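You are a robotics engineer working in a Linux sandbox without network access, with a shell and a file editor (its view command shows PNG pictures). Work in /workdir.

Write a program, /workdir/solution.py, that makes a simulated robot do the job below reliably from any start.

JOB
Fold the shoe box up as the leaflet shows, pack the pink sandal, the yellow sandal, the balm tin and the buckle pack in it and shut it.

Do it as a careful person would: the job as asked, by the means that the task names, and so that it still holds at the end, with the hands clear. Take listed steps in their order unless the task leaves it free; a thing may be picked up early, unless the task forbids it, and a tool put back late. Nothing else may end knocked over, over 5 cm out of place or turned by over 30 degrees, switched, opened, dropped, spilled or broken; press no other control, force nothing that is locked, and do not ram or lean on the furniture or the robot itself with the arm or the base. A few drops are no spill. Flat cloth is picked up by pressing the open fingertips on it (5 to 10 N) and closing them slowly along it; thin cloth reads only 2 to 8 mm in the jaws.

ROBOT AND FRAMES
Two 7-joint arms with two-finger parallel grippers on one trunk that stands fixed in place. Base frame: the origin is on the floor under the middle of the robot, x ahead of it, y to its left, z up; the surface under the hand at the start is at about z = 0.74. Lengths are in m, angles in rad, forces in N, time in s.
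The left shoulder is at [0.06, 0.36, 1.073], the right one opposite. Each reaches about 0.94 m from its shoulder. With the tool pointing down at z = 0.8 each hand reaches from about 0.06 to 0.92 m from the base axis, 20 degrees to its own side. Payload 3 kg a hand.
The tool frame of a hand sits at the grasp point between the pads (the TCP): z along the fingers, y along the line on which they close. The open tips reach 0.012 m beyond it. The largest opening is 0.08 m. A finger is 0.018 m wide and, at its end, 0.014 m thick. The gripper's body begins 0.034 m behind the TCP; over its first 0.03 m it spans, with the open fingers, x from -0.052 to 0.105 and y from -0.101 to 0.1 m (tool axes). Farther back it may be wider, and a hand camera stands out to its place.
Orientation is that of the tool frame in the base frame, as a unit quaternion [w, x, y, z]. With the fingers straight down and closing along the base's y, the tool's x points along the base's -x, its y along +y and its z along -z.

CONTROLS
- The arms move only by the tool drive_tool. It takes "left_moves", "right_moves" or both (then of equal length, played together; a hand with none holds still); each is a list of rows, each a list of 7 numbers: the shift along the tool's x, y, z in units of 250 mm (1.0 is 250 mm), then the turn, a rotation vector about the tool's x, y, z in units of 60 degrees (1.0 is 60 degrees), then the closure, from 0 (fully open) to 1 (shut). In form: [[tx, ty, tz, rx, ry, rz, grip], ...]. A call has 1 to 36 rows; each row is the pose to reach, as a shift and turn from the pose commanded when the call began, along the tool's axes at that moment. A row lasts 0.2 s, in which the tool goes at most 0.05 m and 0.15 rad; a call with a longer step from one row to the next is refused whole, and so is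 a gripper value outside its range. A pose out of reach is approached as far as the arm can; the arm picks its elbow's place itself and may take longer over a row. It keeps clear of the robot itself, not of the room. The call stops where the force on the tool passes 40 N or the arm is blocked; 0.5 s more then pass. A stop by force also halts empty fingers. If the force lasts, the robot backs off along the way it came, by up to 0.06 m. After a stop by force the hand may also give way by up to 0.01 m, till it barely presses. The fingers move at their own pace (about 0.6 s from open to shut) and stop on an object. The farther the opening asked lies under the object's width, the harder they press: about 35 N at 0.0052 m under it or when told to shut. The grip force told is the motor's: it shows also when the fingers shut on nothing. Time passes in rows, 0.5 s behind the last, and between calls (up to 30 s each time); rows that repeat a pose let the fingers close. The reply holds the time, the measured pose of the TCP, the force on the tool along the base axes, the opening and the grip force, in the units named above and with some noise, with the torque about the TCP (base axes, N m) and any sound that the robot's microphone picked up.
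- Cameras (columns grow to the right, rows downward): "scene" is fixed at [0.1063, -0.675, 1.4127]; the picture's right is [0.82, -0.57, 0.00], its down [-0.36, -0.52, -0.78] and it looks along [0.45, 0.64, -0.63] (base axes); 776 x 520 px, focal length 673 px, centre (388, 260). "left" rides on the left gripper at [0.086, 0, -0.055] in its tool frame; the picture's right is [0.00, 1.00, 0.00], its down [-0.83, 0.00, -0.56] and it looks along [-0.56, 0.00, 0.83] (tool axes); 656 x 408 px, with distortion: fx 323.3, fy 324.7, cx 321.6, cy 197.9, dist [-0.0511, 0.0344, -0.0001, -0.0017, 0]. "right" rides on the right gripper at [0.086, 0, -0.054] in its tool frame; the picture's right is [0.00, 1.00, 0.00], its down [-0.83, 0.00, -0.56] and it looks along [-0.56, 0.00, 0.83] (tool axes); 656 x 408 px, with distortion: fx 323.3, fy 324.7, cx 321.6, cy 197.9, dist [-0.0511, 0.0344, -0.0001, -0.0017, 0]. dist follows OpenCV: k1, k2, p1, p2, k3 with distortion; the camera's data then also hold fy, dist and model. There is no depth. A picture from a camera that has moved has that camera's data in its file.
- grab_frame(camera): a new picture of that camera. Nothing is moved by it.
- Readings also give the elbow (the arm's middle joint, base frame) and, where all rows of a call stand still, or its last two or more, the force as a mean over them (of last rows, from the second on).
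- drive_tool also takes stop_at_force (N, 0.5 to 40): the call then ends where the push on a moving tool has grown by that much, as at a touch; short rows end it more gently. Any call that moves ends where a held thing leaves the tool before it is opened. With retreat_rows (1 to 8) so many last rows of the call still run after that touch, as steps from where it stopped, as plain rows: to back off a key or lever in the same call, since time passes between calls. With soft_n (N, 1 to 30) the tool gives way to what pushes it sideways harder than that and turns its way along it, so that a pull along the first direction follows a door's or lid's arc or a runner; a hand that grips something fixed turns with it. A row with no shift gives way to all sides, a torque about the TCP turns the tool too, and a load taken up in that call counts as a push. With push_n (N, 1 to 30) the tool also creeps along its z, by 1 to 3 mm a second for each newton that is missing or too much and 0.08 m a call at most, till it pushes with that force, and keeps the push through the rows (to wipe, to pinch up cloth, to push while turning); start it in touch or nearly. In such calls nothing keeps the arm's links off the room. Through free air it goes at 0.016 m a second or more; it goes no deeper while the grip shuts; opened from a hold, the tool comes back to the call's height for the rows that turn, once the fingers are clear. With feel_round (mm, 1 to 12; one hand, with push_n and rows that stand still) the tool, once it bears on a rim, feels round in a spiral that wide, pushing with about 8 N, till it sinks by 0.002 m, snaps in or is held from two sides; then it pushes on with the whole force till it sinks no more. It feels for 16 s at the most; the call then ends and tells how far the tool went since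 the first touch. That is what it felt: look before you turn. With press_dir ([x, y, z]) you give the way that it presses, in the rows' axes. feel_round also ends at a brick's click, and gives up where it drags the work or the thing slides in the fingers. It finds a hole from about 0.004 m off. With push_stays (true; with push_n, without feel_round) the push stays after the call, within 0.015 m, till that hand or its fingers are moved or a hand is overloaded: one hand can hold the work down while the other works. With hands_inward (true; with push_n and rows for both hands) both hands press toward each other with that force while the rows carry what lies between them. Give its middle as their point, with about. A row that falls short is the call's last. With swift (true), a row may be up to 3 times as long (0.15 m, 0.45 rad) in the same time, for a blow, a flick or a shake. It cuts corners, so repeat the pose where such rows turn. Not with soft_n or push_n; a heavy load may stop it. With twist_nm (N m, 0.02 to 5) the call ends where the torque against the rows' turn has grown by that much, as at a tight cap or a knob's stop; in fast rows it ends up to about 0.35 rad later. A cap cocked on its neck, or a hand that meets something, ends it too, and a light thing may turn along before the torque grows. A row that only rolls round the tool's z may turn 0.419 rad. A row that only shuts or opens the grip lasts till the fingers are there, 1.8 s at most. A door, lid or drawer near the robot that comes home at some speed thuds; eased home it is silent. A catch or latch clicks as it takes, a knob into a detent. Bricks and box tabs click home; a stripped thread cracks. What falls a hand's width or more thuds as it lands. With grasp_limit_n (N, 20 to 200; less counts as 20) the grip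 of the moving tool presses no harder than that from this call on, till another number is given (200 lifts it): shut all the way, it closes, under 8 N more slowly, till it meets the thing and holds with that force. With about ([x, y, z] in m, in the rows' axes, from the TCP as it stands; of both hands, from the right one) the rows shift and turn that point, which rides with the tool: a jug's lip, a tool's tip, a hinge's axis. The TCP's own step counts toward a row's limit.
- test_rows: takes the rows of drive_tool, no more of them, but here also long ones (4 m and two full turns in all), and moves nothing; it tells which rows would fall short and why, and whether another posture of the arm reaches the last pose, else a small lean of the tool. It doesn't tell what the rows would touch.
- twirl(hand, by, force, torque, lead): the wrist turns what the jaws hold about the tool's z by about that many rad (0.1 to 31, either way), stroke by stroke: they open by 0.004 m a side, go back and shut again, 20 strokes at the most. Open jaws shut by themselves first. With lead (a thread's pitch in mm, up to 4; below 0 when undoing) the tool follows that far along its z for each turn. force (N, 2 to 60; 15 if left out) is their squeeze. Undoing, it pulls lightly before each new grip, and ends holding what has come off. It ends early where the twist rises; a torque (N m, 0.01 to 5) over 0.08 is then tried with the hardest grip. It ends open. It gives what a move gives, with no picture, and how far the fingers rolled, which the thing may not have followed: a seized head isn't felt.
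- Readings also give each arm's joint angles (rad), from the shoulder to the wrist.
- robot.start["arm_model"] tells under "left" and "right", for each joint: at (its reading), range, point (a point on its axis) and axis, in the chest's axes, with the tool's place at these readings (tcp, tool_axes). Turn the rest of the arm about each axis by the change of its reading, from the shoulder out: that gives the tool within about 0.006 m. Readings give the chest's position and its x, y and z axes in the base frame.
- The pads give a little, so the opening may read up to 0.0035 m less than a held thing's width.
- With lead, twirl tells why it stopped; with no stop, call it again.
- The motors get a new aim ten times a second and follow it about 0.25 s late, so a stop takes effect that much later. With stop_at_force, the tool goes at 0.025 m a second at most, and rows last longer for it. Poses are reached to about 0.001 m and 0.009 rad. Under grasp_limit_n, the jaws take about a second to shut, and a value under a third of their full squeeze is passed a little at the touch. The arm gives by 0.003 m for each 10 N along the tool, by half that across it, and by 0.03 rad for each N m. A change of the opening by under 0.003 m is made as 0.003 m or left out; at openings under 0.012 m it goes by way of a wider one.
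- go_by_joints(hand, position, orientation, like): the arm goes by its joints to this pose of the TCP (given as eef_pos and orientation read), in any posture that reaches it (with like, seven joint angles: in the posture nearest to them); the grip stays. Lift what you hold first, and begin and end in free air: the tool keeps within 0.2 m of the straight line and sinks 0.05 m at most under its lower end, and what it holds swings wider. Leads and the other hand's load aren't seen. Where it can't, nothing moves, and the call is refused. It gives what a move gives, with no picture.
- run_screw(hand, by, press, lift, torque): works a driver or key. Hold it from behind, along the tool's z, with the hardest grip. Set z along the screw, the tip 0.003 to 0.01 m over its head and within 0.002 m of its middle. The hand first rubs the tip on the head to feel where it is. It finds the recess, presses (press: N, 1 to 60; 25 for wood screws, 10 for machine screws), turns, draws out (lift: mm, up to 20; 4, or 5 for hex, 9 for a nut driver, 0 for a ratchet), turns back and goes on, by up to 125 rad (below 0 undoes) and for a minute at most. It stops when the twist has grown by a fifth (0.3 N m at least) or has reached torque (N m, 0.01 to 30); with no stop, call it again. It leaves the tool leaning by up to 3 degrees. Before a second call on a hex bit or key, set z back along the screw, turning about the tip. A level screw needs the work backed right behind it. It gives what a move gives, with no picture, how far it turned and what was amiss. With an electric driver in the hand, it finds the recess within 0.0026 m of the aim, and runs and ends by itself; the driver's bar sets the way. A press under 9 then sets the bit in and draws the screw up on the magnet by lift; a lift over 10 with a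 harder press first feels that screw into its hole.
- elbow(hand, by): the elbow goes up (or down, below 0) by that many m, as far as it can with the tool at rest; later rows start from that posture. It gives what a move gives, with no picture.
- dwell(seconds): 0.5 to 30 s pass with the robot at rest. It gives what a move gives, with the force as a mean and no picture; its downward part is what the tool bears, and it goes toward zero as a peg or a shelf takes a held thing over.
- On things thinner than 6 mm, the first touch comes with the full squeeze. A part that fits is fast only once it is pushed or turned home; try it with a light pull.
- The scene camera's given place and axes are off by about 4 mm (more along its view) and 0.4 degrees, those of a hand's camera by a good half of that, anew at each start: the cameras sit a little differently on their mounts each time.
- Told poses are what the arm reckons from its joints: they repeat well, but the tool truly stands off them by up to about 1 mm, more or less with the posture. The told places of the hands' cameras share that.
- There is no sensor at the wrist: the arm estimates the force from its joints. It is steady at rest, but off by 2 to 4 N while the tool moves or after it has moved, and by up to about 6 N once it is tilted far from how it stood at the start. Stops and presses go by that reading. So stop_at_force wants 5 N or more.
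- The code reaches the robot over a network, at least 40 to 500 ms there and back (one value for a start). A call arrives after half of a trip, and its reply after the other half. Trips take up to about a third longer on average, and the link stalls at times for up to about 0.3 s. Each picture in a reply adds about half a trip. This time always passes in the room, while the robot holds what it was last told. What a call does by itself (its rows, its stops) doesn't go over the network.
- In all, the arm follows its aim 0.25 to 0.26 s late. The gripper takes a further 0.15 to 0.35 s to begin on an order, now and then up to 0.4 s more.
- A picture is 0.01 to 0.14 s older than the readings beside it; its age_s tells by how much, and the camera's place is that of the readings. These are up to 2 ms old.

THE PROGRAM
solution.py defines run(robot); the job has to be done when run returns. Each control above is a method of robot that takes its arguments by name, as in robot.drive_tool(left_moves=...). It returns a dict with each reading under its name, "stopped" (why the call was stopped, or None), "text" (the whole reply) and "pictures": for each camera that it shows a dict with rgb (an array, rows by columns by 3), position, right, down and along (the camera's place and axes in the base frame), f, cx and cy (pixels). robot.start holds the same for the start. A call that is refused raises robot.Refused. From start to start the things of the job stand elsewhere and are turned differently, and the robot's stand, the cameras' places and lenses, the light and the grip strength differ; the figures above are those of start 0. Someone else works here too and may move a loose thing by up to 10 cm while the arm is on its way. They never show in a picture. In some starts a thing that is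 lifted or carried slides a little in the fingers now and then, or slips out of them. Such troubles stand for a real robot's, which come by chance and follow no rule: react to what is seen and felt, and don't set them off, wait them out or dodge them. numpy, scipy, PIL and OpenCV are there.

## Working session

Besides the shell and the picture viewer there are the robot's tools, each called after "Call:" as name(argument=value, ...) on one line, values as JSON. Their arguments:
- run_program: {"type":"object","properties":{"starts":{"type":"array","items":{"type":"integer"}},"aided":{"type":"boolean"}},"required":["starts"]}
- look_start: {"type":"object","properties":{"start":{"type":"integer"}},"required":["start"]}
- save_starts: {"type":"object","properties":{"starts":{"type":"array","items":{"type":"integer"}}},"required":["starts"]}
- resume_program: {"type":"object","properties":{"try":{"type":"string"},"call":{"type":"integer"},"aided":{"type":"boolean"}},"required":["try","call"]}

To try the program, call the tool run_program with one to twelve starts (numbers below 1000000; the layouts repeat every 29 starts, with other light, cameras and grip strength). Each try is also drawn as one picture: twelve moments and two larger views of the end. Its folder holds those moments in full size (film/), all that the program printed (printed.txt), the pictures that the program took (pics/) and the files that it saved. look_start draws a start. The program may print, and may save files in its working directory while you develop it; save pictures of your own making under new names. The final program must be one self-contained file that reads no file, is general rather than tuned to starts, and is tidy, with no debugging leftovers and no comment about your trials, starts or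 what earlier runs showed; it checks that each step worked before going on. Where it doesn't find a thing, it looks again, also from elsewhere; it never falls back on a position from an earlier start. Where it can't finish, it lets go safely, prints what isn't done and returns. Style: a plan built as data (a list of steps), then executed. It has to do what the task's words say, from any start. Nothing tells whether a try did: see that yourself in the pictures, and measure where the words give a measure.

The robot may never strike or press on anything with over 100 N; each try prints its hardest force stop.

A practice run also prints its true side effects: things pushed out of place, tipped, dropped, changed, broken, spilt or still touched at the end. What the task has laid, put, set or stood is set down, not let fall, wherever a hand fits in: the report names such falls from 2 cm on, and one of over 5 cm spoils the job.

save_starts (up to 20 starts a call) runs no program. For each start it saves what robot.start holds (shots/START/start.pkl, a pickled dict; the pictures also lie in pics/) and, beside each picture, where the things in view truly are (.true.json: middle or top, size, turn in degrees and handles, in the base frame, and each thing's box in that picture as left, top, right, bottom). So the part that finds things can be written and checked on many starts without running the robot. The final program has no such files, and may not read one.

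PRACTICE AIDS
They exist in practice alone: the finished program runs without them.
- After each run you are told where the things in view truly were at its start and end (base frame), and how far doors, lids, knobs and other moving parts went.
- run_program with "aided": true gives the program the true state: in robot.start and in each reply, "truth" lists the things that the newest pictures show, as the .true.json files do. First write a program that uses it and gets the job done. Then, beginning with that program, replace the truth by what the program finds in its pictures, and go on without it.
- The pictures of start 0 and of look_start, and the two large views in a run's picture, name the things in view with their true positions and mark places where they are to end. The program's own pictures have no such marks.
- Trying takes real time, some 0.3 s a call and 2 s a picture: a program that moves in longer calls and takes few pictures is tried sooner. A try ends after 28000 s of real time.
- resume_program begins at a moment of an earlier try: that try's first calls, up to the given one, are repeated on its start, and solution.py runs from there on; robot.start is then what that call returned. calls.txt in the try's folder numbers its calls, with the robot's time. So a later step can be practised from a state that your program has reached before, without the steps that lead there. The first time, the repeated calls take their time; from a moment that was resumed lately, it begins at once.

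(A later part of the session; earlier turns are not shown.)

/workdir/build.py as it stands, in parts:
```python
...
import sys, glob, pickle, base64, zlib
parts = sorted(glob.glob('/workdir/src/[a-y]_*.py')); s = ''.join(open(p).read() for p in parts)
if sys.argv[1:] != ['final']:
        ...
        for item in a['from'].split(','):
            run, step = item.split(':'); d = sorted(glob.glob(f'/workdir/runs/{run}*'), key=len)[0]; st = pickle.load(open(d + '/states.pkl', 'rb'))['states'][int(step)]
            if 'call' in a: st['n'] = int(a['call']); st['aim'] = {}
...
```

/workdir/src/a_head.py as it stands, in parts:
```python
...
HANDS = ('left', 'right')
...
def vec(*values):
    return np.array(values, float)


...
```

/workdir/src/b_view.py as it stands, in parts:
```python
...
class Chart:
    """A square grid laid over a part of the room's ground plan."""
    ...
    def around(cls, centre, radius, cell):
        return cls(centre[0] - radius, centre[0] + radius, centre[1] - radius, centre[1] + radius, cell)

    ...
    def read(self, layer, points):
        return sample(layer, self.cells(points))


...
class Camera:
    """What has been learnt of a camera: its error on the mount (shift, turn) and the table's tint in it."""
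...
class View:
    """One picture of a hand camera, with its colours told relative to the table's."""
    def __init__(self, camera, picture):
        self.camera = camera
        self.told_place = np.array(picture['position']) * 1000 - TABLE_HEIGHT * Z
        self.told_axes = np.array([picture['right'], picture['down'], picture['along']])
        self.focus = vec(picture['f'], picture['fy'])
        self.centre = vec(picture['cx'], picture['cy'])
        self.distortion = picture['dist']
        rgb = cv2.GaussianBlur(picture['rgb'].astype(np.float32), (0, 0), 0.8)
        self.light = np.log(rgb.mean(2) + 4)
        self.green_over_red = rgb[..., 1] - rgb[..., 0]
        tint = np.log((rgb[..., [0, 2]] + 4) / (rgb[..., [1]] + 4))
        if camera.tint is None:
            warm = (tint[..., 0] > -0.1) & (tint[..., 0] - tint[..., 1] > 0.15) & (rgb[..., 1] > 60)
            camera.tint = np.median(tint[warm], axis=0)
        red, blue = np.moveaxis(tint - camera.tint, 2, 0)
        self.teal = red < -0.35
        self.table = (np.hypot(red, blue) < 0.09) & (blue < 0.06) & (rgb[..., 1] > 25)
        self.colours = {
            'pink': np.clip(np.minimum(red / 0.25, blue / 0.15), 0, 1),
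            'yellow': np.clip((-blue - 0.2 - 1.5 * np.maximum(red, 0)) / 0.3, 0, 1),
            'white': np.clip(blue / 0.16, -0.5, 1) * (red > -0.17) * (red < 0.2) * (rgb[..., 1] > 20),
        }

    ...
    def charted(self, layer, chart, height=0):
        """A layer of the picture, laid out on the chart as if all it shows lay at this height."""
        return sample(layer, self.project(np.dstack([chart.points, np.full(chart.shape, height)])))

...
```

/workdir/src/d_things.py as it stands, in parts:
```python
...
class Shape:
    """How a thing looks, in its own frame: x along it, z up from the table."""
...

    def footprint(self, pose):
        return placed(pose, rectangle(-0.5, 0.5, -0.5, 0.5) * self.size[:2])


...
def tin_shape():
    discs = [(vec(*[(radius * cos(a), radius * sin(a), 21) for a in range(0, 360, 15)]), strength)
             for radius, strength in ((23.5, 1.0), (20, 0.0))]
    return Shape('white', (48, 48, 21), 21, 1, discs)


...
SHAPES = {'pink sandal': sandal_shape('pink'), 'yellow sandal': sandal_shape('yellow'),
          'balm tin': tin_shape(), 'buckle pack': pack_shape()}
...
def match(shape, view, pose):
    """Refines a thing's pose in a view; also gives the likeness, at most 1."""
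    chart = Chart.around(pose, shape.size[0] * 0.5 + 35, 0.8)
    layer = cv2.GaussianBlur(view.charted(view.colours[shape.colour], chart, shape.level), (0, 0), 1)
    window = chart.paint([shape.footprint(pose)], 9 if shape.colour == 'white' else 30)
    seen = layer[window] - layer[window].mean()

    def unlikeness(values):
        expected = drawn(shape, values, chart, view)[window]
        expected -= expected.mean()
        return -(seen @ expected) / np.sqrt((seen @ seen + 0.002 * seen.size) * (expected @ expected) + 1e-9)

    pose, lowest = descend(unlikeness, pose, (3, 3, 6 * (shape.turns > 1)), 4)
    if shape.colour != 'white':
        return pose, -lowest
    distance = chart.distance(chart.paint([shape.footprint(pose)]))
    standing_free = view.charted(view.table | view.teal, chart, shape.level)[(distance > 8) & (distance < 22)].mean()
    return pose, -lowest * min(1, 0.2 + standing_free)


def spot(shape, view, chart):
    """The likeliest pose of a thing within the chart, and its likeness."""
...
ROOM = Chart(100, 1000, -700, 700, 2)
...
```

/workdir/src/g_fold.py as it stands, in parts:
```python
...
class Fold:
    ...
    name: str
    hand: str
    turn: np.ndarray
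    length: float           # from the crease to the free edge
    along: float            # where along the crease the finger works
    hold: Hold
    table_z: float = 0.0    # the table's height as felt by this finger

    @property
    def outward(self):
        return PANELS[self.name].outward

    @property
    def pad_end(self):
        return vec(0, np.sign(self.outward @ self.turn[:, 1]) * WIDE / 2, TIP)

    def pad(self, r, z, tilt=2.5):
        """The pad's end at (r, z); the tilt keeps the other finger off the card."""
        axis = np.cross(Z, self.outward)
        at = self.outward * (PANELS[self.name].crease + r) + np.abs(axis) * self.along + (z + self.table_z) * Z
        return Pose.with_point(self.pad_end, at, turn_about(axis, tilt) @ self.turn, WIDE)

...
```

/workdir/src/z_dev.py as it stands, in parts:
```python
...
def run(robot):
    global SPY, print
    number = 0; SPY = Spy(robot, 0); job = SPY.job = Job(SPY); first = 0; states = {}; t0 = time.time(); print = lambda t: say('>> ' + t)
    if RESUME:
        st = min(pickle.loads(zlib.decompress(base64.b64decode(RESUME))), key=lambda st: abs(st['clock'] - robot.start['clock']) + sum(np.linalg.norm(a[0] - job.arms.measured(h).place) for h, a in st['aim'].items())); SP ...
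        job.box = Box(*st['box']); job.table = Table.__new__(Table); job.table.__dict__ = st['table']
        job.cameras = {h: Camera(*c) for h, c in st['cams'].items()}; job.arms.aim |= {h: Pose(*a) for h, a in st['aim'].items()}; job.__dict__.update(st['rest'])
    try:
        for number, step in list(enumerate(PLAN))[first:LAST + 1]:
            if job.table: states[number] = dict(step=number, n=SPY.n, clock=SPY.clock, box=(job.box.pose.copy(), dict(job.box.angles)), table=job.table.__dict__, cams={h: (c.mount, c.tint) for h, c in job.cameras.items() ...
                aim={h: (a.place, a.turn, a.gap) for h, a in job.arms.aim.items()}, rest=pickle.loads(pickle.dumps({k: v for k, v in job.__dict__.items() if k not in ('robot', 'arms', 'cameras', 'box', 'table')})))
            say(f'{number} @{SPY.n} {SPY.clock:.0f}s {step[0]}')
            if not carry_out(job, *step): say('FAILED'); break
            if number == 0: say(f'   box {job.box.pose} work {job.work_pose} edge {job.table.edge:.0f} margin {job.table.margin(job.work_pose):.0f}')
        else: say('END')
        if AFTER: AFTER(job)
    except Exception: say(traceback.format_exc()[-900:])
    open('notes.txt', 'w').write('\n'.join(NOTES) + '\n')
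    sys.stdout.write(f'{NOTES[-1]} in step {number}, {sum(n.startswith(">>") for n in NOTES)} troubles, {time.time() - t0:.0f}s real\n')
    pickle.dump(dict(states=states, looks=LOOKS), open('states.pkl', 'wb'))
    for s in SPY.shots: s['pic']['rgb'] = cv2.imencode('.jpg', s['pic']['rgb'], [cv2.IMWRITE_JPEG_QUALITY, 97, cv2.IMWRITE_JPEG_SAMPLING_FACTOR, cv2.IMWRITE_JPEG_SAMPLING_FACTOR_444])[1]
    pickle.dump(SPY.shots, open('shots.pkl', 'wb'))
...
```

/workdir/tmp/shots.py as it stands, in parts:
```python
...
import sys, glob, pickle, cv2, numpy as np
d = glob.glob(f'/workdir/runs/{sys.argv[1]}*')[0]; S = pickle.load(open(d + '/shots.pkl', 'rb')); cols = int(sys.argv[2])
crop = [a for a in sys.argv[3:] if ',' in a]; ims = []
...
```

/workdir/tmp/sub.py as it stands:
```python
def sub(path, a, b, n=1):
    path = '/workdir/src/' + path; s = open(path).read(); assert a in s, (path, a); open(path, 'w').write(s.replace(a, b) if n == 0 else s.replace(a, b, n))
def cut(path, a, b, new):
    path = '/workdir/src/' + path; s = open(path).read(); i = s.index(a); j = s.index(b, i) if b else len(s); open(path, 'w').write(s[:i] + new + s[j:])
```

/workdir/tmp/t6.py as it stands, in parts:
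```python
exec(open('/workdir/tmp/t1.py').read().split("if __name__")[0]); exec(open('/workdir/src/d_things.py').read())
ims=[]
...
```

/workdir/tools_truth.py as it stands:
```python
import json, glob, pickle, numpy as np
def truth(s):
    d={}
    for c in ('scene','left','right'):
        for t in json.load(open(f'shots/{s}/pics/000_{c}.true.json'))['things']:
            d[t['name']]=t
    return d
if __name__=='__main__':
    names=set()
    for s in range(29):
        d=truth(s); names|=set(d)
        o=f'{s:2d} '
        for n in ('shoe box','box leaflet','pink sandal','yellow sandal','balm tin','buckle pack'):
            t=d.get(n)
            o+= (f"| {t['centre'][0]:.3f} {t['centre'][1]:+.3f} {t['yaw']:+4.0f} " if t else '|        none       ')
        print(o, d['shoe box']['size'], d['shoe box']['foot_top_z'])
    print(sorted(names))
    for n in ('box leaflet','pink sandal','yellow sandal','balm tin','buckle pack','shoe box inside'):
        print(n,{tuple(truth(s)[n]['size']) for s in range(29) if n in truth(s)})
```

View /workdir/tmp/a.png

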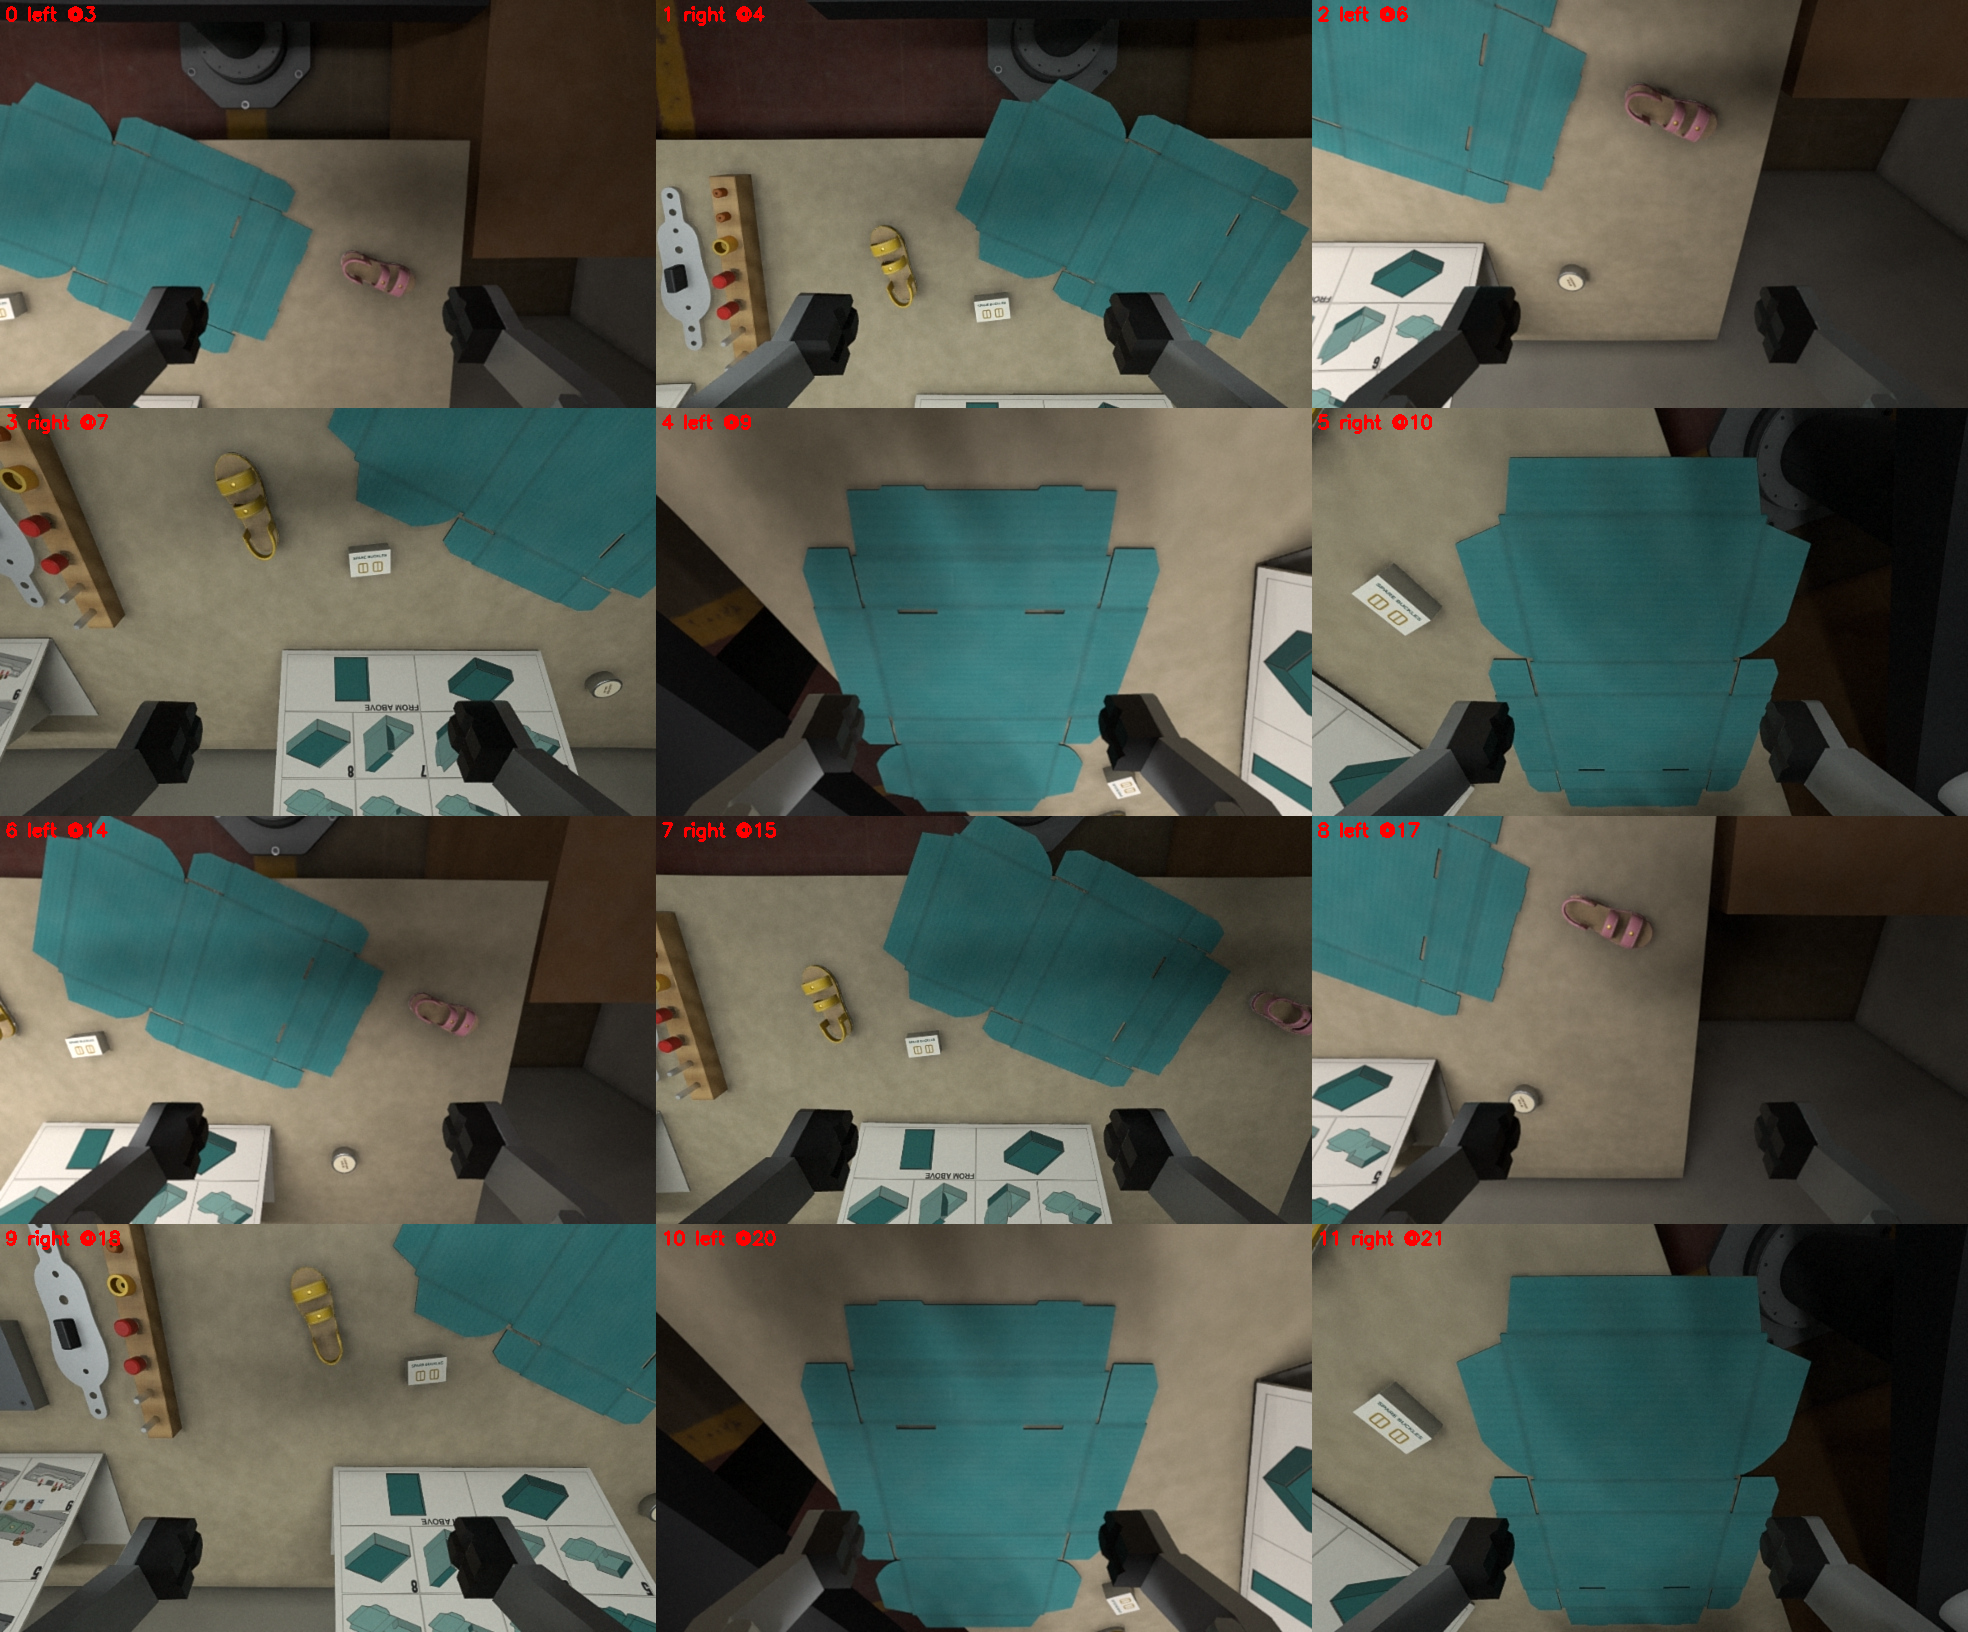

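```bash
cd /workdir; python3 tools_truth.py | cut -c1-140; cat src/c_box.py
```

```text
 0 | 0.447 +0.064 +169 | 0.723 +0.062  -89 | 0.397 +0.386  -42 | 0.722 -0.261 -149 | 0.563 +0.371 +171 | 0.401 -0.319 -111  [0.213, 0.163, 0
 1 | 0.512 -0.037 -174 |        none       | 0.478 +0.281  -18 | 0.479 -0.457  +86 | 0.698 +0.233 +132 | 0.725 -0.339  +82  [0.213, 0.163, 0
 2 | 0.572 -0.012 +173 |        none       | 0.549 +0.382 -152 | 0.466 -0.420  -12 | 0.464 +0.259 -119 | 0.705 -0.372 +122  [0.213, 0.163, 0
 3 | 0.541 +0.088 -176 |        none       | 0.404 +0.426  -39 | 0.344 -0.231 -156 | 0.553 +0.425  -90 | 0.566 -0.348  +30  [0.213, 0.163, 0
 4 | 0.663 -0.010 +171 |        none       | 0.614 +0.337  -68 | 0.514 -0.421  +68 | 0.699 +0.229  -95 | 0.694 -0.425  +81  [0.213, 0.163, 0
 5 | 0.437 +0.092 +151 | 0.771 -0.071  -98 | 0.351 +0.378  +91 | 0.302 -0.383  +53 | 0.429 +0.372  +76 | 0.476 -0.248  -82  [0.213, 0.163, 0
 6 | 0.520 +0.083 +179 |        none       | 0.551 +0.420 +135 | 0.431 -0.363 -143 | 0.694 +0.428   -2 | 0.591 -0.322  -34  [0.213, 0.163, 0
 7 | 0.630 +0.145 -170 |        none       | 0.557 +0.462 -135 | 0.753 -0.349 -165 | 0.729 +0.418 -124 | 0.609 -0.254  +69  [0.213, 0.163, 0
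 8 | 0.530 +0.039 +179 |        none       | 0.647 +0.299  +64 |        none       | 0.419 +0.292  +74 | 0.535 -0.367 -133  [0.213, 0.163, 0
 9 | 0.530 +0.037 -172 |        none       | 0.432 +0.278  +83 | 0.364 -0.370 -143 | 0.409 +0.412  +54 | 0.462 -0.437  -94  [0.213, 0.163, 0
10 | 0.586 +0.103 +156 |        none       | 0.843 +0.347 -110 | 0.531 -0.304  -78 | 0.609 +0.344 +147 | 0.729 -0.200  -45  [0.213, 0.163, 0
11 | 0.462 +0.055 +178 |        none       | 0.517 +0.427 -114 | 0.423 -0.350  -34 | 0.572 +0.310  +46 | 0.677 -0.215 -113  [0.213, 0.163, 0
12 | 0.494 +0.050 +174 |        none       | 0.487 +0.390  -45 | 0.350 -0.331   -2 | 0.364 +0.364  -43 | 0.523 -0.348  +74  [0.213, 0.163, 0
13 | 0.667 +0.134 +167 |        none       | 0.505 +0.386 -158 | 0.644 -0.375  -31 | 0.670 +0.388  +43 | 0.773 -0.283 +179  [0.213, 0.163, 0
14 | 0.501 +0.037 +156 | 0.860 -0.155  -90 | 0.548 +0.347  +67 | 0.532 -0.386 -162 | 0.840 +0.193  +14 | 0.602 -0.239  +97  [0.213, 0.163, 0
15 | 0.431 +0.125 -149 | 0.790 +0.112  -84 | 0.334 +0.388  +12 | 0.358 -0.315 -106 | 0.576 +0.348  +38 | 0.565 -0.357  -54  [0.213, 0.163, 0
16 | 0.522 +0.097 -175 |        none       | 0.419 +0.385 +167 | 0.414 -0.405 -136 | 0.750 +0.258 -134 | 0.554 -0.323 -135  [0.213, 0.163, 0
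17 | 0.469 +0.123 -171 | 0.755 +0.003  -85 | 0.383 +0.381  -36 | 0.474 -0.382 +139 | 0.674 +0.360 +174 | 0.422 -0.237 -165  [0.213, 0.163, 0
18 | 0.464 +0.090 +161 | 0.786 -0.050  -97 | 0.437 +0.388 +169 | 0.514 -0.377  -60 | 0.660 +0.350 -106 | 0.394 -0.322 -146  [0.213, 0.163, 0
19 | 0.601 +0.018 -156 |        none       | 0.548 +0.383   -4 | 0.642 -0.408 +122 | 0.532 +0.250 -144 | 0.516 -0.287  -79  [0.213, 0.163, 0
20 | 0.455 +0.005 +148 | 0.808 -0.042  -98 | 0.447 +0.324   -2 | 0.548 -0.317 +159 | 0.717 +0.249  +19 | 0.570 -0.413  +91  [0.213, 0.163, 0
21 | 0.343 +0.026 -176 | 0.683 -0.011 -101 | 0.406 +0.333  +70 | 0.489 -0.400  +79 | 0.612 +0.285  -44 | 0.389 -0.369   +1  [0.213, 0.163, 0
22 | 0.608 +0.069 -154 |        none       | 0.626 +0.397 -164 | 0.517 -0.359  -37 | 0.799 +0.295   -2 | 0.766 -0.342  -41  [0.213, 0.163, 0
23 | 0.534 +0.152 +145 |        none       | 0.732 +0.387  +10 | 0.699 -0.351 -111 | 0.434 +0.438  -72 | 0.457 -0.274 -132  [0.213, 0.163, 0
24 | 0.469 +0.176 +175 |        none       | 0.390 +0.435  +29 | 0.378 -0.353 -130 | 0.712 +0.419 +132 | 0.533 -0.259   -9  [0.213, 0.163, 0
25 | 0.461 +0.002 -165 |        none       | 0.465 +0.371 +157 | 0.465 -0.405  +47 | 0.572 +0.229 +165 | 0.607 -0.365 +103  [0.213, 0.163, 0
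26 | 0.516 -0.081 +153 |        none       | 0.754 +0.349 -157 | 0.561 -0.476 -147 | 0.721 +0.181  -39 | 0.648 -0.329 -112  [0.213, 0.163, 0
27 | 0.646 +0.015 +143 |        none       | 0.520 +0.363 +106 | 0.549 -0.391 -172 | 0.659 +0.323 -150 | 0.847 -0.217  +47  [0.213, 0.163, 0
28 | 0.478 +0.096 +154 |        none       | 0.556 +0.397  +15 | 0.399 -0.361  -99 | 0.416 +0.346  -73 | 0.704 -0.319 +120  [0.213, 0.163, 0
['balm tin', 'box leaflet', 'buckle pack', 'guide pin', 'pink sandal', 'shoe box', 'shoe box back wall', 'shoe box front wall', 'shoe box in
box leaflet {(0.42, 0.193, 0.265)}
pink sandal {(0.122, 0.048, 0.039)}
yellow sandal {(0.122, 0.048, 0.039)}
balm tin {(0.048, 0.048, 0.021)}
buckle pack {(0.052, 0.034, 0.022)}
shoe box inside {(0.186, 0.126)}


# ---------------------------------------------------------------------------------------------------- the box

HALF_CARD = 1.5
FAR, NEAR = 1, -1


@dataclass
class Panel:
    """A piece of the blank, in the flat blank's (u, v)."""
    parent: str
    outward: np.ndarray     # from its crease toward its free edge
    crease: float           # the crease's distance from the box's middle
    outline: np.ndarray
    cuts: list              # the outline's sides that are cut edges


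def blank_panels():
    def mirrored(half):
        return half + [(-u, v) for u, v in reversed(half)]

    panels = {
        'floor': Panel(None, Z, 0, rectangle(-106.5, 106.5, -81.5, 81.5), []),
        'front wall': Panel('floor', Y, 81.5, rectangle(-107.4, 107.4, 81.5, 130.5), [1, 3]),
        'wall top': Panel('front wall', Y, 130.5, rectangle(-104, 104, 130.5, 137.3), []),
        'inner wall': Panel('wall top', Y, 137.3, vec(*mirrored(
            [(104, 137.3), (101, 185), (77, 185), (75, 188), (43, 188), (41, 185)])), [0, 1, 3, 5, 7, 9, 10]),
        'back wall': Panel('floor', -Y, 81.5, rectangle(-106, 106, -130.7, -81.5), [1, 3]),
        'lid': Panel('back wall', -Y, 130.7, rectangle(-102, 102, -283.7, -130.7), []),
        'flap': Panel('lid', -Y, 283.7, vec(*mirrored([(97.3, -283.7), (85.7, -324.4)])), [0, 1, 2]),
    }
    for end, name in ((FAR, 'far'), (NEAR, 'near')):
        flip = vec(end, 1)
        panels[f'{name} side'] = Panel('floor', end * X, 106.5, flip * rectangle(106.5, 155.7, -78.5, 78.5), [1])
        panels[f'{name} front ear'] = Panel(f'{name} side', Y, 78.5, flip * vec(
            (110, 78.5), (153.7, 78.5), (153.7, 119), (143.3, 138.7), (110, 138.7)), [1, 2, 3])
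        panels[f'{name} back ear'] = Panel(f'{name} side', -Y, 78.5, flip * vec(
            (110, -78.5), (153.7, -78.5), (153.7, -116), (143, -134.6), (110, -134.6)), [1, 2, 3])
        panels[f'{name} wing'] = Panel('lid', end * X, 102, flip * vec(
            (102, -135.5), (109.5, -138), (119, -144), (130.5, -157.5), (143.2, -181), (143.2, -261), (102, -277.4)),
            [1, 2, 3, 4, 5])
    return panels


PANELS = blank_panels()


def edge_marks():
    """Points along the blank's cut edges and creases: panel, crease ('' at a cut), place, direction, outward normal."""
    marks = []

    def along_edge(panel, crease, a, b, outward):
        length = np.linalg.norm(b - a)
        for s in np.linspace(3, length - 3, max(2, int(length / 4))):
            marks.append((panel, crease, (*(a + s * (b - a) / length), HALF_CARD), (*(b - a) / length, 0), outward))

    for name, panel in PANELS.items():
        sense = np.sign(cv2.contourArea(panel.outline.astype(np.float32), oriented=True))
        for side in panel.cuts:
            a, b = np.roll(panel.outline, -side, axis=0)[:2]
            along_edge(name, '', a, b, sense * vec(b[1] - a[1], a[0] - b[0], 0) / np.linalg.norm(b - a))
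        if panel.parent:
            a, b = panel.outline[np.abs(panel.outline @ panel.outward[:2] - panel.crease) < 0.1]
            for owner, outward in ((name, -panel.outward), (panel.parent, panel.outward)):
                along_edge(owner, name, a + outward[:2], b + outward[:2], outward)
    return [np.array(column) for column in zip(*marks)]


MARK_PANEL, MARK_CREASE, MARK_PLACE, MARK_ALONG, MARK_OUT = edge_marks()
MARKS_OF = {name: np.flatnonzero(MARK_PANEL == name) for name in PANELS}


class Box:
    """Where the box stands and how far each of its creases is folded."""

    def __init__(self, pose, angles=None):
        self.pose = np.array(pose, float)
        self.angles = dict(angles or dict.fromkeys(PANELS, 0.0))

    def varied(self, names, values):
        """A copy with the pose and the named creases' angles taken from values."""
        return Box(values[:3], self.angles | dict(zip(names, values[3:])))

    def values(self, names):
        return np.r_[self.pose, [self.angles[name] for name in names]]

    def frames(self):
        """For each panel the turn and shift that take its flat coordinates into the room."""
        frames = {None: (rz(self.pose[2]), vec(*self.pose[:2], 0))}
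        for name, panel in PANELS.items():
            turn, shift = frames[panel.parent]
            if self.angles[name]:
                fold = turn_about((panel.outward[1], -panel.outward[0], 0), self.angles[name])
                pivot = panel.outward * panel.crease + HALF_CARD * Z
                turn, shift = turn @ fold, shift + turn @ (pivot - fold @ pivot)
            frames[name] = turn, shift
        del frames[None]
        return frames

    def polygons(self):
        return [PANELS[name].outline @ turn[:, :2].T + HALF_CARD * turn[:, 2] + shift
                for name, (turn, shift) in self.frames().items()]

    def marks(self, eye, offsets=0):
        """The edge marks in the room, each on that face of the card which looks toward the eye."""
        flat = MARK_PLACE + offsets
        points = np.empty_like(flat)
        for name, (turn, shift) in self.frames().items():
            facing = np.sign((eye - shift) @ turn[:, 2] - HALF_CARD)
            points[MARKS_OF[name]] = (flat[MARKS_OF[name]] + facing * HALF_CARD * Z) @ turn.T + shift
        return points

    def hides(self, eye, points):
        """Which of the points some panel hides from the eye."""
        hidden = np.zeros(len(points), bool)
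        for name, (turn, shift) in self.frames().items():
            start, ends = (eye - shift) @ turn - HALF_CARD * Z, (points - shift) @ turn - HALF_CARD * Z
            behind = np.flatnonzero(ends[:, 2] * np.sign(start[2]) < -0.5)
            crossings = ends[behind] + (start - ends[behind]) * (ends[behind, 2:] / (ends[behind, 2:] - start[2]))
            outline = PANELS[name].outline.astype(np.float32)
            hidden[behind] |= np.array([cv2.pointPolygonTest(outline, (u, v), True) > -2 for u, v, _ in crossings], bool)
        return hidden


class Silhouette:
    """Compares the card seen in some views with the outline that a guess of the box would have in them."""

    def __init__(self, views, chart, leaflet_x=np.inf):
        self.chart, self.layers = chart, []
        for view in views:
            eye = view.frame()[0]
            nearness = eye[2] ** 2 / (eye[2] ** 2 + ((chart.points - eye[:2]) ** 2).sum(2))
            teal = view.charted(view.teal, chart) * nearness * (chart.points[..., 0] < leaflet_x)
            table = view.charted(view.table, chart) * nearness
            self.layers.append((view, teal.sum(), table - teal))

    def mismatch(self, box):
        """The area in which guess and pictures disagree, as a share of the card that is seen."""
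        polygons = box.polygons()
        wrong = sum(seen + layer[self.chart.paint([view.shadow(polygon) for polygon in polygons])].sum()
                    for view, seen, layer in self.layers)
        return wrong / (1 + sum(seen for _, seen, _ in self.layers))

    def fit(self, box, names, step):
        values, _ = descend(lambda values: self.mismatch(box.varied(names, values)), box.values(names),
                            [step, step, step / 4] + [8] * len(names), int(np.log2(step)) + 1)
        return box.varied(names, values)

    def scan(self, box, name):
        """The best angle of one crease over its whole range; a tie goes to the angle expected."""
        guesses = [box.varied([name], [*box.pose, angle]) for angle in range(-40 if 'ear' in name else 0, 140, 5)]
        return min(guesses, key=lambda guess: self.mismatch(guess) + 2e-5 * abs(guess.angles[name] - box.angles[name]))


def find_edges(view, box, reach):
    """Where the card's colour ends, within reach (pixels) of each visible mark: marks, pixels and normals."""
    eye = view.frame()[0]
    points = box.marks(eye)
    pixels = view.project(points)
    along = view.project(box.marks(eye, MARK_ALONG)) - pixels
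    normals = along[:, ::-1] * (1, -1) / (np.linalg.norm(along, axis=1, keepdims=True) + 1e-9)
    spread = ((view.project(box.marks(eye, MARK_OUT)) - pixels) * normals).sum(1)
    normals *= np.sign(spread)[:, None]
    steps = np.arange(-reach - 2, reach + 2.1, 0.5)
    lines = pixels[:, None] + steps[:, None] * normals[:, None]
    colour, teal = sample(view.green_over_red, lines), sample(view.teal, lines)
    inside = sample(np.ones_like(view.light), lines).min(1) > 0.99
    drop = (colour[:, :-4] - colour[:, 4:]) / (np.abs(colour[:, :-4]) + 25)
    slope = (colour[:, :-4] - colour[:, 4:]) * (teal[:, :-4] > 0.5) * (drop > 0.2)
    best = (slope * np.exp(-0.5 * (steps[2:-2] / reach) ** 2))[:, 1:-1].argmax(1) + 1
    before, peak, after = (np.take_along_axis(colour[:, :-4] - colour[:, 4:], best[:, None] + k, 1)[:, 0] for k in (-1, 0, 1))
    offset = steps[2:-2][best] + 0.25 * np.clip((after - before) / np.maximum(2 * peak - before - after, 1e-3), -2, 2)
    found = inside & (slope[np.arange(len(best)), best] > 0) & (np.abs(spread) > 0.2)
    found &= np.isin(MARK_CREASE, [''] + [name for name, angle in box.angles.items() if angle > 45])
    found &= ~box.hides(eye, points) & ~box.hides(eye, box.marks(eye, -3 * MARK_OUT))
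    return np.flatnonzero(found), (pixels + offset[:, None] * normals)[found], normals[found]


def fit_edges(views, box, names=(), cameras=()):
    """Fits the pose, the named creases and the cameras' mounts to the card's cut edges; counts the marks met."""
    start = np.r_[box.values(names), *(camera.mount for camera in cameras)]
    prior = np.r_[box.values(names), np.zeros(6 * len(cameras))]
    doubt = np.r_[5, 5, 2, [4] * len(names), [0.7, 0.7, 0.7, 0.08, 0.08, 0.08] * len(cameras)]

    def adopt(values):
        for k, camera in enumerate(cameras):
            camera.mount = values[3 + len(names) + 6 * k:][:6].copy()
        return box.varied(names, values)

    def misses(values):
        guess = adopt(values)
        return [((view.project(guess.marks(view.frame()[0])[marks]) - pixels) * normals).sum(1)
                for view, (marks, pixels, normals) in zip(views, edges)]

    def residuals(values):
        miss = np.concatenate(misses(values))
        return np.r_[np.sign(miss) * softness * np.sqrt(np.log1p((miss / softness) ** 2)), (values - prior) / doubt]

    for reach, softness in ((10, 3.0), (5, 1.2), (3, 0.6)):
        edges = [find_edges(view, adopt(start), reach) for view in views]
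        start = least_squares(residuals, start, x_scale=doubt, max_nfev=8).x
    met = np.concatenate([marks[np.abs(miss) < 1.5] for (marks, _, _), miss in zip(edges, misses(start))])
    return adopt(start), met


def find_blank(views):
    """The flat blank, looked for all over the table; None if there is too little card in sight."""
    chart = Chart(100, 1000, -650, 650, 4)
    teal = np.max([view.charted(view.teal, chart) for view in views], axis=0) > 0.5
    count, labels, stats, _ = cv2.connectedComponentsWithStats(teal.astype(np.uint8))
    if count < 2 or stats[1:, cv2.CC_STAT_AREA].max() * chart.cell ** 2 < 70000:
        return None
    middle = chart.points[labels == 1 + stats[1:, cv2.CC_STAT_AREA].argmax()].mean(0)
    silhouette = Silhouette(views, chart)
    guesses = [Box((*placed((*middle, yaw), (0, 60)), yaw)) for yaw in range(-180, 180, 15)]
    fits = [silhouette.fit(guess, [], 8) for guess in sorted(guesses, key=silhouette.mismatch)[:4]]
    return fit_edges(views, min(fits, key=silhouette.mismatch))[0]


def track_box(views, box, moved, leaflet_x):
    """Follows the box into new views, in which the creases named in moved may stand at any angle."""
    silhouette = Silhouette(views, Chart.around(placed(box.pose, (0, -60)), 450, 3), leaflet_x)
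    box = silhouette.fit(box, [], 16)
    for _ in range(2 if moved else 0):
        for name in moved:
            box = silhouette.scan(box, name)
        box = silhouette.fit(box, moved, 4)
    box, met = fit_edges(views, box, [name for name in PANELS if name in moved or box.angles[name]])
    return box, met, silhouette.mismatch(box)
```

```bash
cd /workdir; sed -i "s/if k not in ('robot', 'arms', 'cameras', 'box', 'table')/if k not in ('robot', 'arms', 'cameras', 'box', 'table', 'holding')/" src/z_dev.py; ./build.py
cat > tmp/lib.py <<'E'
import glob, pickle, cv2, numpy as np, sys
S = {}
exec(''.join(open(p).read() for p in sorted(glob.glob('/workdir/src/[a-y]_*.py'))).replace('@dataclass', '@dataclass'), globals())
np.set_printoptions(suppress=True, precision=1, linewidth=200)
def load(run):
    d = sorted(glob.glob(f'/workdir/runs/{run}*'), key=len)[0]; S = pickle.load(open(d + '/shots.pkl', 'rb'))
    for s in S: s['pic']['rgb'] = cv2.imdecode(s['pic']['rgb'], 1)
    return S
E
cat > tmp/t8.py <<'E'
exec(open('/workdir/tmp/lib.py').read())
S = load('080_start14'); cams = {h: Camera(np.zeros(6)) for h in HANDS}
V = [View(cams[s['cam']], s['pic']) for s in S[:10]]
ims = []
for i in (0,1,2,3,6,7,8,9):
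    print(i, spot(SHAPES['balm tin'], V[i], ROOM), match(SHAPES['balm tin'], V[i], vec(840,193,0)))
    ch = Chart.around((840,193), 60, 0.4)
    a = V[i].charted(S[i]['pic']['rgb'].astype(np.float32), ch, 21)[:, :, ::-1]; b = V[i].charted(V[i].colours['white'], ch, 21)
    ims.append(np.vstack([a, np.dstack([(b*170+85)]*3)]))
cv2.imwrite('/workdir/tmp/a.png', np.hstack([ims[k] for k in (2,3,4,6)]))
E
python3 tmp/t8.py
```

```text
0 (array([508.4, 363.4,   0. ]), np.float32(0.28565168)) (array([840., 193.,   0.]), np.float32(0.0))
1 (array([ 605.3, -239.2,    0. ]), np.float32(0.3964209)) (array([840., 193.,   0.]), np.float32(0.0))
2 (array([836.8, 194. ,   0. ]), np.float32(0.5453783)) (array([837.4, 193.8,   0. ]), np.float32(0.55187154))
3 (array([838. , 190.8,   0. ]), np.float32(0.4810637)) (array([837.4, 190.4,   0. ]), np.float32(0.48390546))
6 (array([837.5, 192. ,   0. ]), np.float32(0.54386806)) (array([837. , 191.9,   0. ]), np.float32(0.54858005))
7 (array([ 274.4, -186.8,    0. ]), np.float32(0.20226735)) (array([849. , 203.5,   0. ]), np.float32(0.037756264))
8 (array([838. , 193.9,   0. ]), np.float32(0.5140879)) (array([837.4, 193.8,   0. ]), np.float32(0.5134449))
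9 (array([ 606. , -238.3,    0. ]), np.float32(0.39844027)) (array([836.2, 192.6,   0. ]), np.float32(0.1982703))[ WARN:0@1.591] global loadsave.cpp:1063 imwrite_ Unsupported depth image for selected encoder is fallbacked to CV_8U.
```

View /workdir/tmp/a.png

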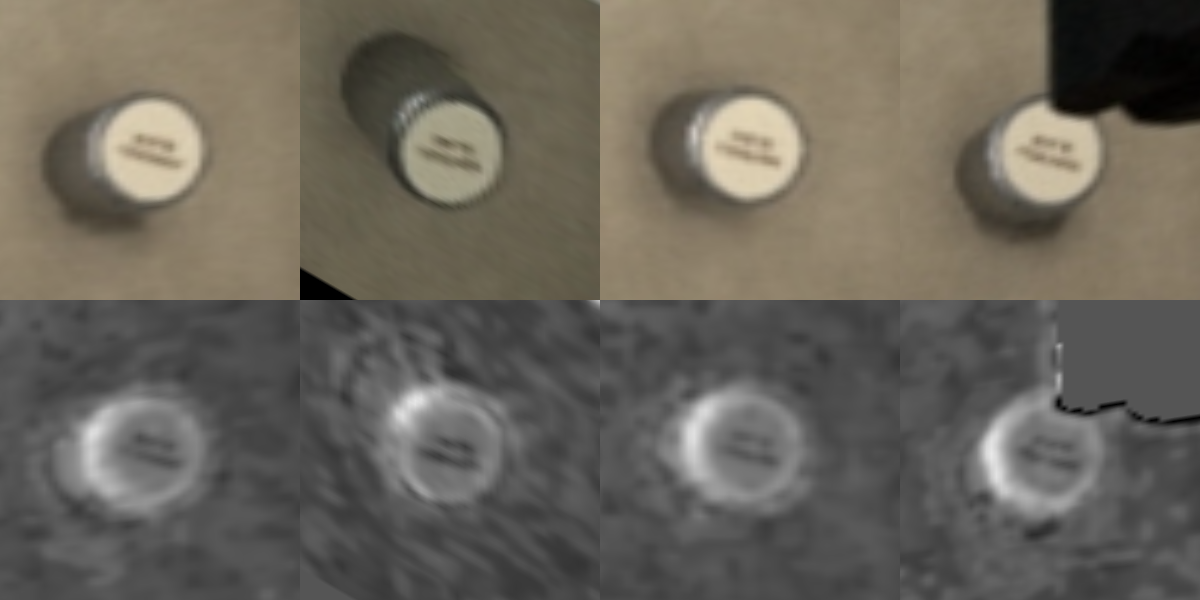

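```bash
cd /workdir; for d in runs/*/; do [ -f $d/shots.pkl ] && grep -q "^0 @0" $d/notes.txt 2>/dev/null && echo -n "$(basename $d) "; done; echo; ls runs | awk -F_ '{print $1}' | uniq -c | awk '$1>3{printf "%s(%s) ", $2, $1}'; nproc; free -g | head -2; du -sh runs
```

```text
061_start16 066_start0 066_start10 066_start21 066_start5 074_start0 074_start10 074_start13 074_start15 074_start2 074_start21 074_start27 074_start5 080_start0 080_start10 080_start13 080_start14 080_start15 080_start21 080_start27 080_start5 
060(4) 066(4) 074(8) 080(8) 2
               total        used        free      shared  buff/cache   available
Mem:               3           0           3           0           0           3
1.8G	runs
```

```bash
cd /workdir/tmp; cat > x3.py <<'E'
from sub import *
sub('b_view.py', """        self.colours = {
""", """        white = np.clip(blue / 0.16, -0.5, 1) * (red > -0.17) * (red < 0.2) * (rgb[..., 1] > 20)
        ground = (self.table | self.teal).astype(np.float32) + 1e-3
        ground_light = cv2.blur(self.light * ground, (151, 151)) / cv2.blur(ground, (151, 151))
        self.colours = {
""")
sub('b_view.py', """            'white': np.clip(blue / 0.16, -0.5, 1) * (red > -0.17) * (red < 0.2) * (rgb[..., 1] > 20),
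""", """            'white': white,
            'cream': (np.clip((self.light - ground_light) / 0.3, -0.3, 1) - white) * (np.abs(red) < 0.2) * (blue > -0.2),
""")
sub('d_things.py', "((23.5, 1.0), (20, 0.0))]\n    return Shape('white'", "((23.5, -0.8), (20, 0.8))]\n    return Shape('cream'")
sub('d_things.py', "9 if shape.colour == 'white' else 30)", "9 if shape.plain else 30)")
sub('d_things.py', "if shape.colour != 'white':", "if not shape.plain:")
sub('d_things.py', """    def footprint(self, pose):""", """    @property
    def plain(self):
        \"\"\"Whether other things in the room have this colour too.\"\"\"
        return self.colour in ('white', 'cream')

    def footprint(self, pose):""")
E
python3 x3.py; cat > t9.py <<'E'
exec(open('/workdir/tmp/lib.py').read())
for run in sys.argv[1:]:
    S = load(run); cams = {h: Camera(np.zeros(6)) for h in HANDS}; o = run
    for i, s in enumerate(S[:4] + [s for s in S[4:] if any(t['name'] == 'balm tin' for t in (s['truth'] or []))][-40::10]):
        v = View(cams[s['cam']], s['pic']); t = [t for t in s['truth'] or [] if t['name'] == 'balm tin']
        p, l = spot(SHAPES['balm tin'], v, ROOM)
        e = np.hypot(*(p[:2] - np.array(t[0]['centre'][:2]) * 1000)) if t else 999
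        o += f" | {l:.2f}" + (f" e{e:.1f}" if e < 20 else ' x' if not t else ' MISS')
    print(o)
E
python3 t9.py 080_start14 080_start0 080_start10 080_start13 080_start15 080_start21 080_start27 080_start5 074_start2 061_start16
```

```text
080_start14 | 0.34 MISS | 0.49 MISS | 0.78 e0.2 | 0.80 e1.0 | 0.56 MISS | 0.80 e0.2 | 0.45 MISS | 0.55 MISS
080_start0 | 0.89 e2.8 | 0.44 MISS | 0.88 e2.7 | 0.40 MISS | 0.60 MISS | 0.59 MISS
080_start10 | 0.83 e3.4 | 0.58 MISS | 0.87 e2.2 | 0.49 MISS | 0.58 e2.7 | 0.61 MISS
080_start13 | 0.87 e3.2 | 0.46 MISS | 0.85 e2.5 | 0.58 MISS | 0.54 MISS | 0.62 MISS
080_start15 | 0.87 e2.0 | 0.36 MISS | 0.89 e2.7 | 0.29 MISS | 0.81 e2.6
080_start21 | 0.81 e4.7 | 0.36 MISS | 0.77 e3.9 | 0.34 MISS | 0.57 MISS | 0.53 MISS
080_start27 | 0.92 e6.8 | 0.56 MISS | 0.92 e5.4 | 0.52 MISS | 0.56 MISS | 0.62 MISS
080_start5 | 0.93 e3.5 | 0.34 MISS | 0.52 e4.0 | 0.27 MISS | 0.50 MISS | 0.62 MISS | 0.63 MISS
074_start2 | 0.81 e2.7 | 0.56 MISS | 0.78 e2.4 | 0.39 MISS | 0.55 MISS | 0.55 MISS | 0.50 MISS | 0.88 e4.1
061_start16 | 0.73 e4.0 | 0.39 e2.0 | 0.74 e3.2 | 0.31 MISS | 0.55 MISS | 0.64 MISS | 0.63 MISS | 0.61 MISS
```

```bash
cd /workdir/tmp; cat > t9b.py <<'E'
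exec(open('/workdir/tmp/lib.py').read())
ims = []
for run in sys.argv[1:]:
    S = load(run); cams = {h: Camera(np.zeros(6)) for h in HANDS}; o = run
    for i, s in enumerate(S[:4] + S[4:][-40::10]):
        v = View(cams[s['cam']], s['pic']); t = [t for t in s['truth'] or [] if t['name'] == 'balm tin']
        p, l = spot(SHAPES['balm tin'], v, ROOM)
        if 0.5 < l < 0.76:
            ch = Chart.around(p, 60, 0.8); a = v.charted(s['pic']['rgb'].astype(np.float32), ch, 21)[:, :, ::-1]; b = v.charted(v.colours['cream'], ch, 21)
            im = np.vstack([a, np.dstack([(b*120+128)]*3)]).clip(0, 255).astype(np.uint8).copy(); cv2.putText(im, f'{l:.2f}', (3, 15), 0, 0.5, (0, 0, 255), 1); ims.append(im[:300, :150])
ims = ims[:24]
while len(ims) % 12: ims.append(ims[0] * 0)
cv2.imwrite('/workdir/tmp/a.png', np.vstack([np.hstack(ims[k:k + 12]) for k in range(0, len(ims), 12)]))
E
python3 t9b.py 080_start10 080_start13 080_start27 080_start5 074_start2 061_start16
```

```text
(no output)
```

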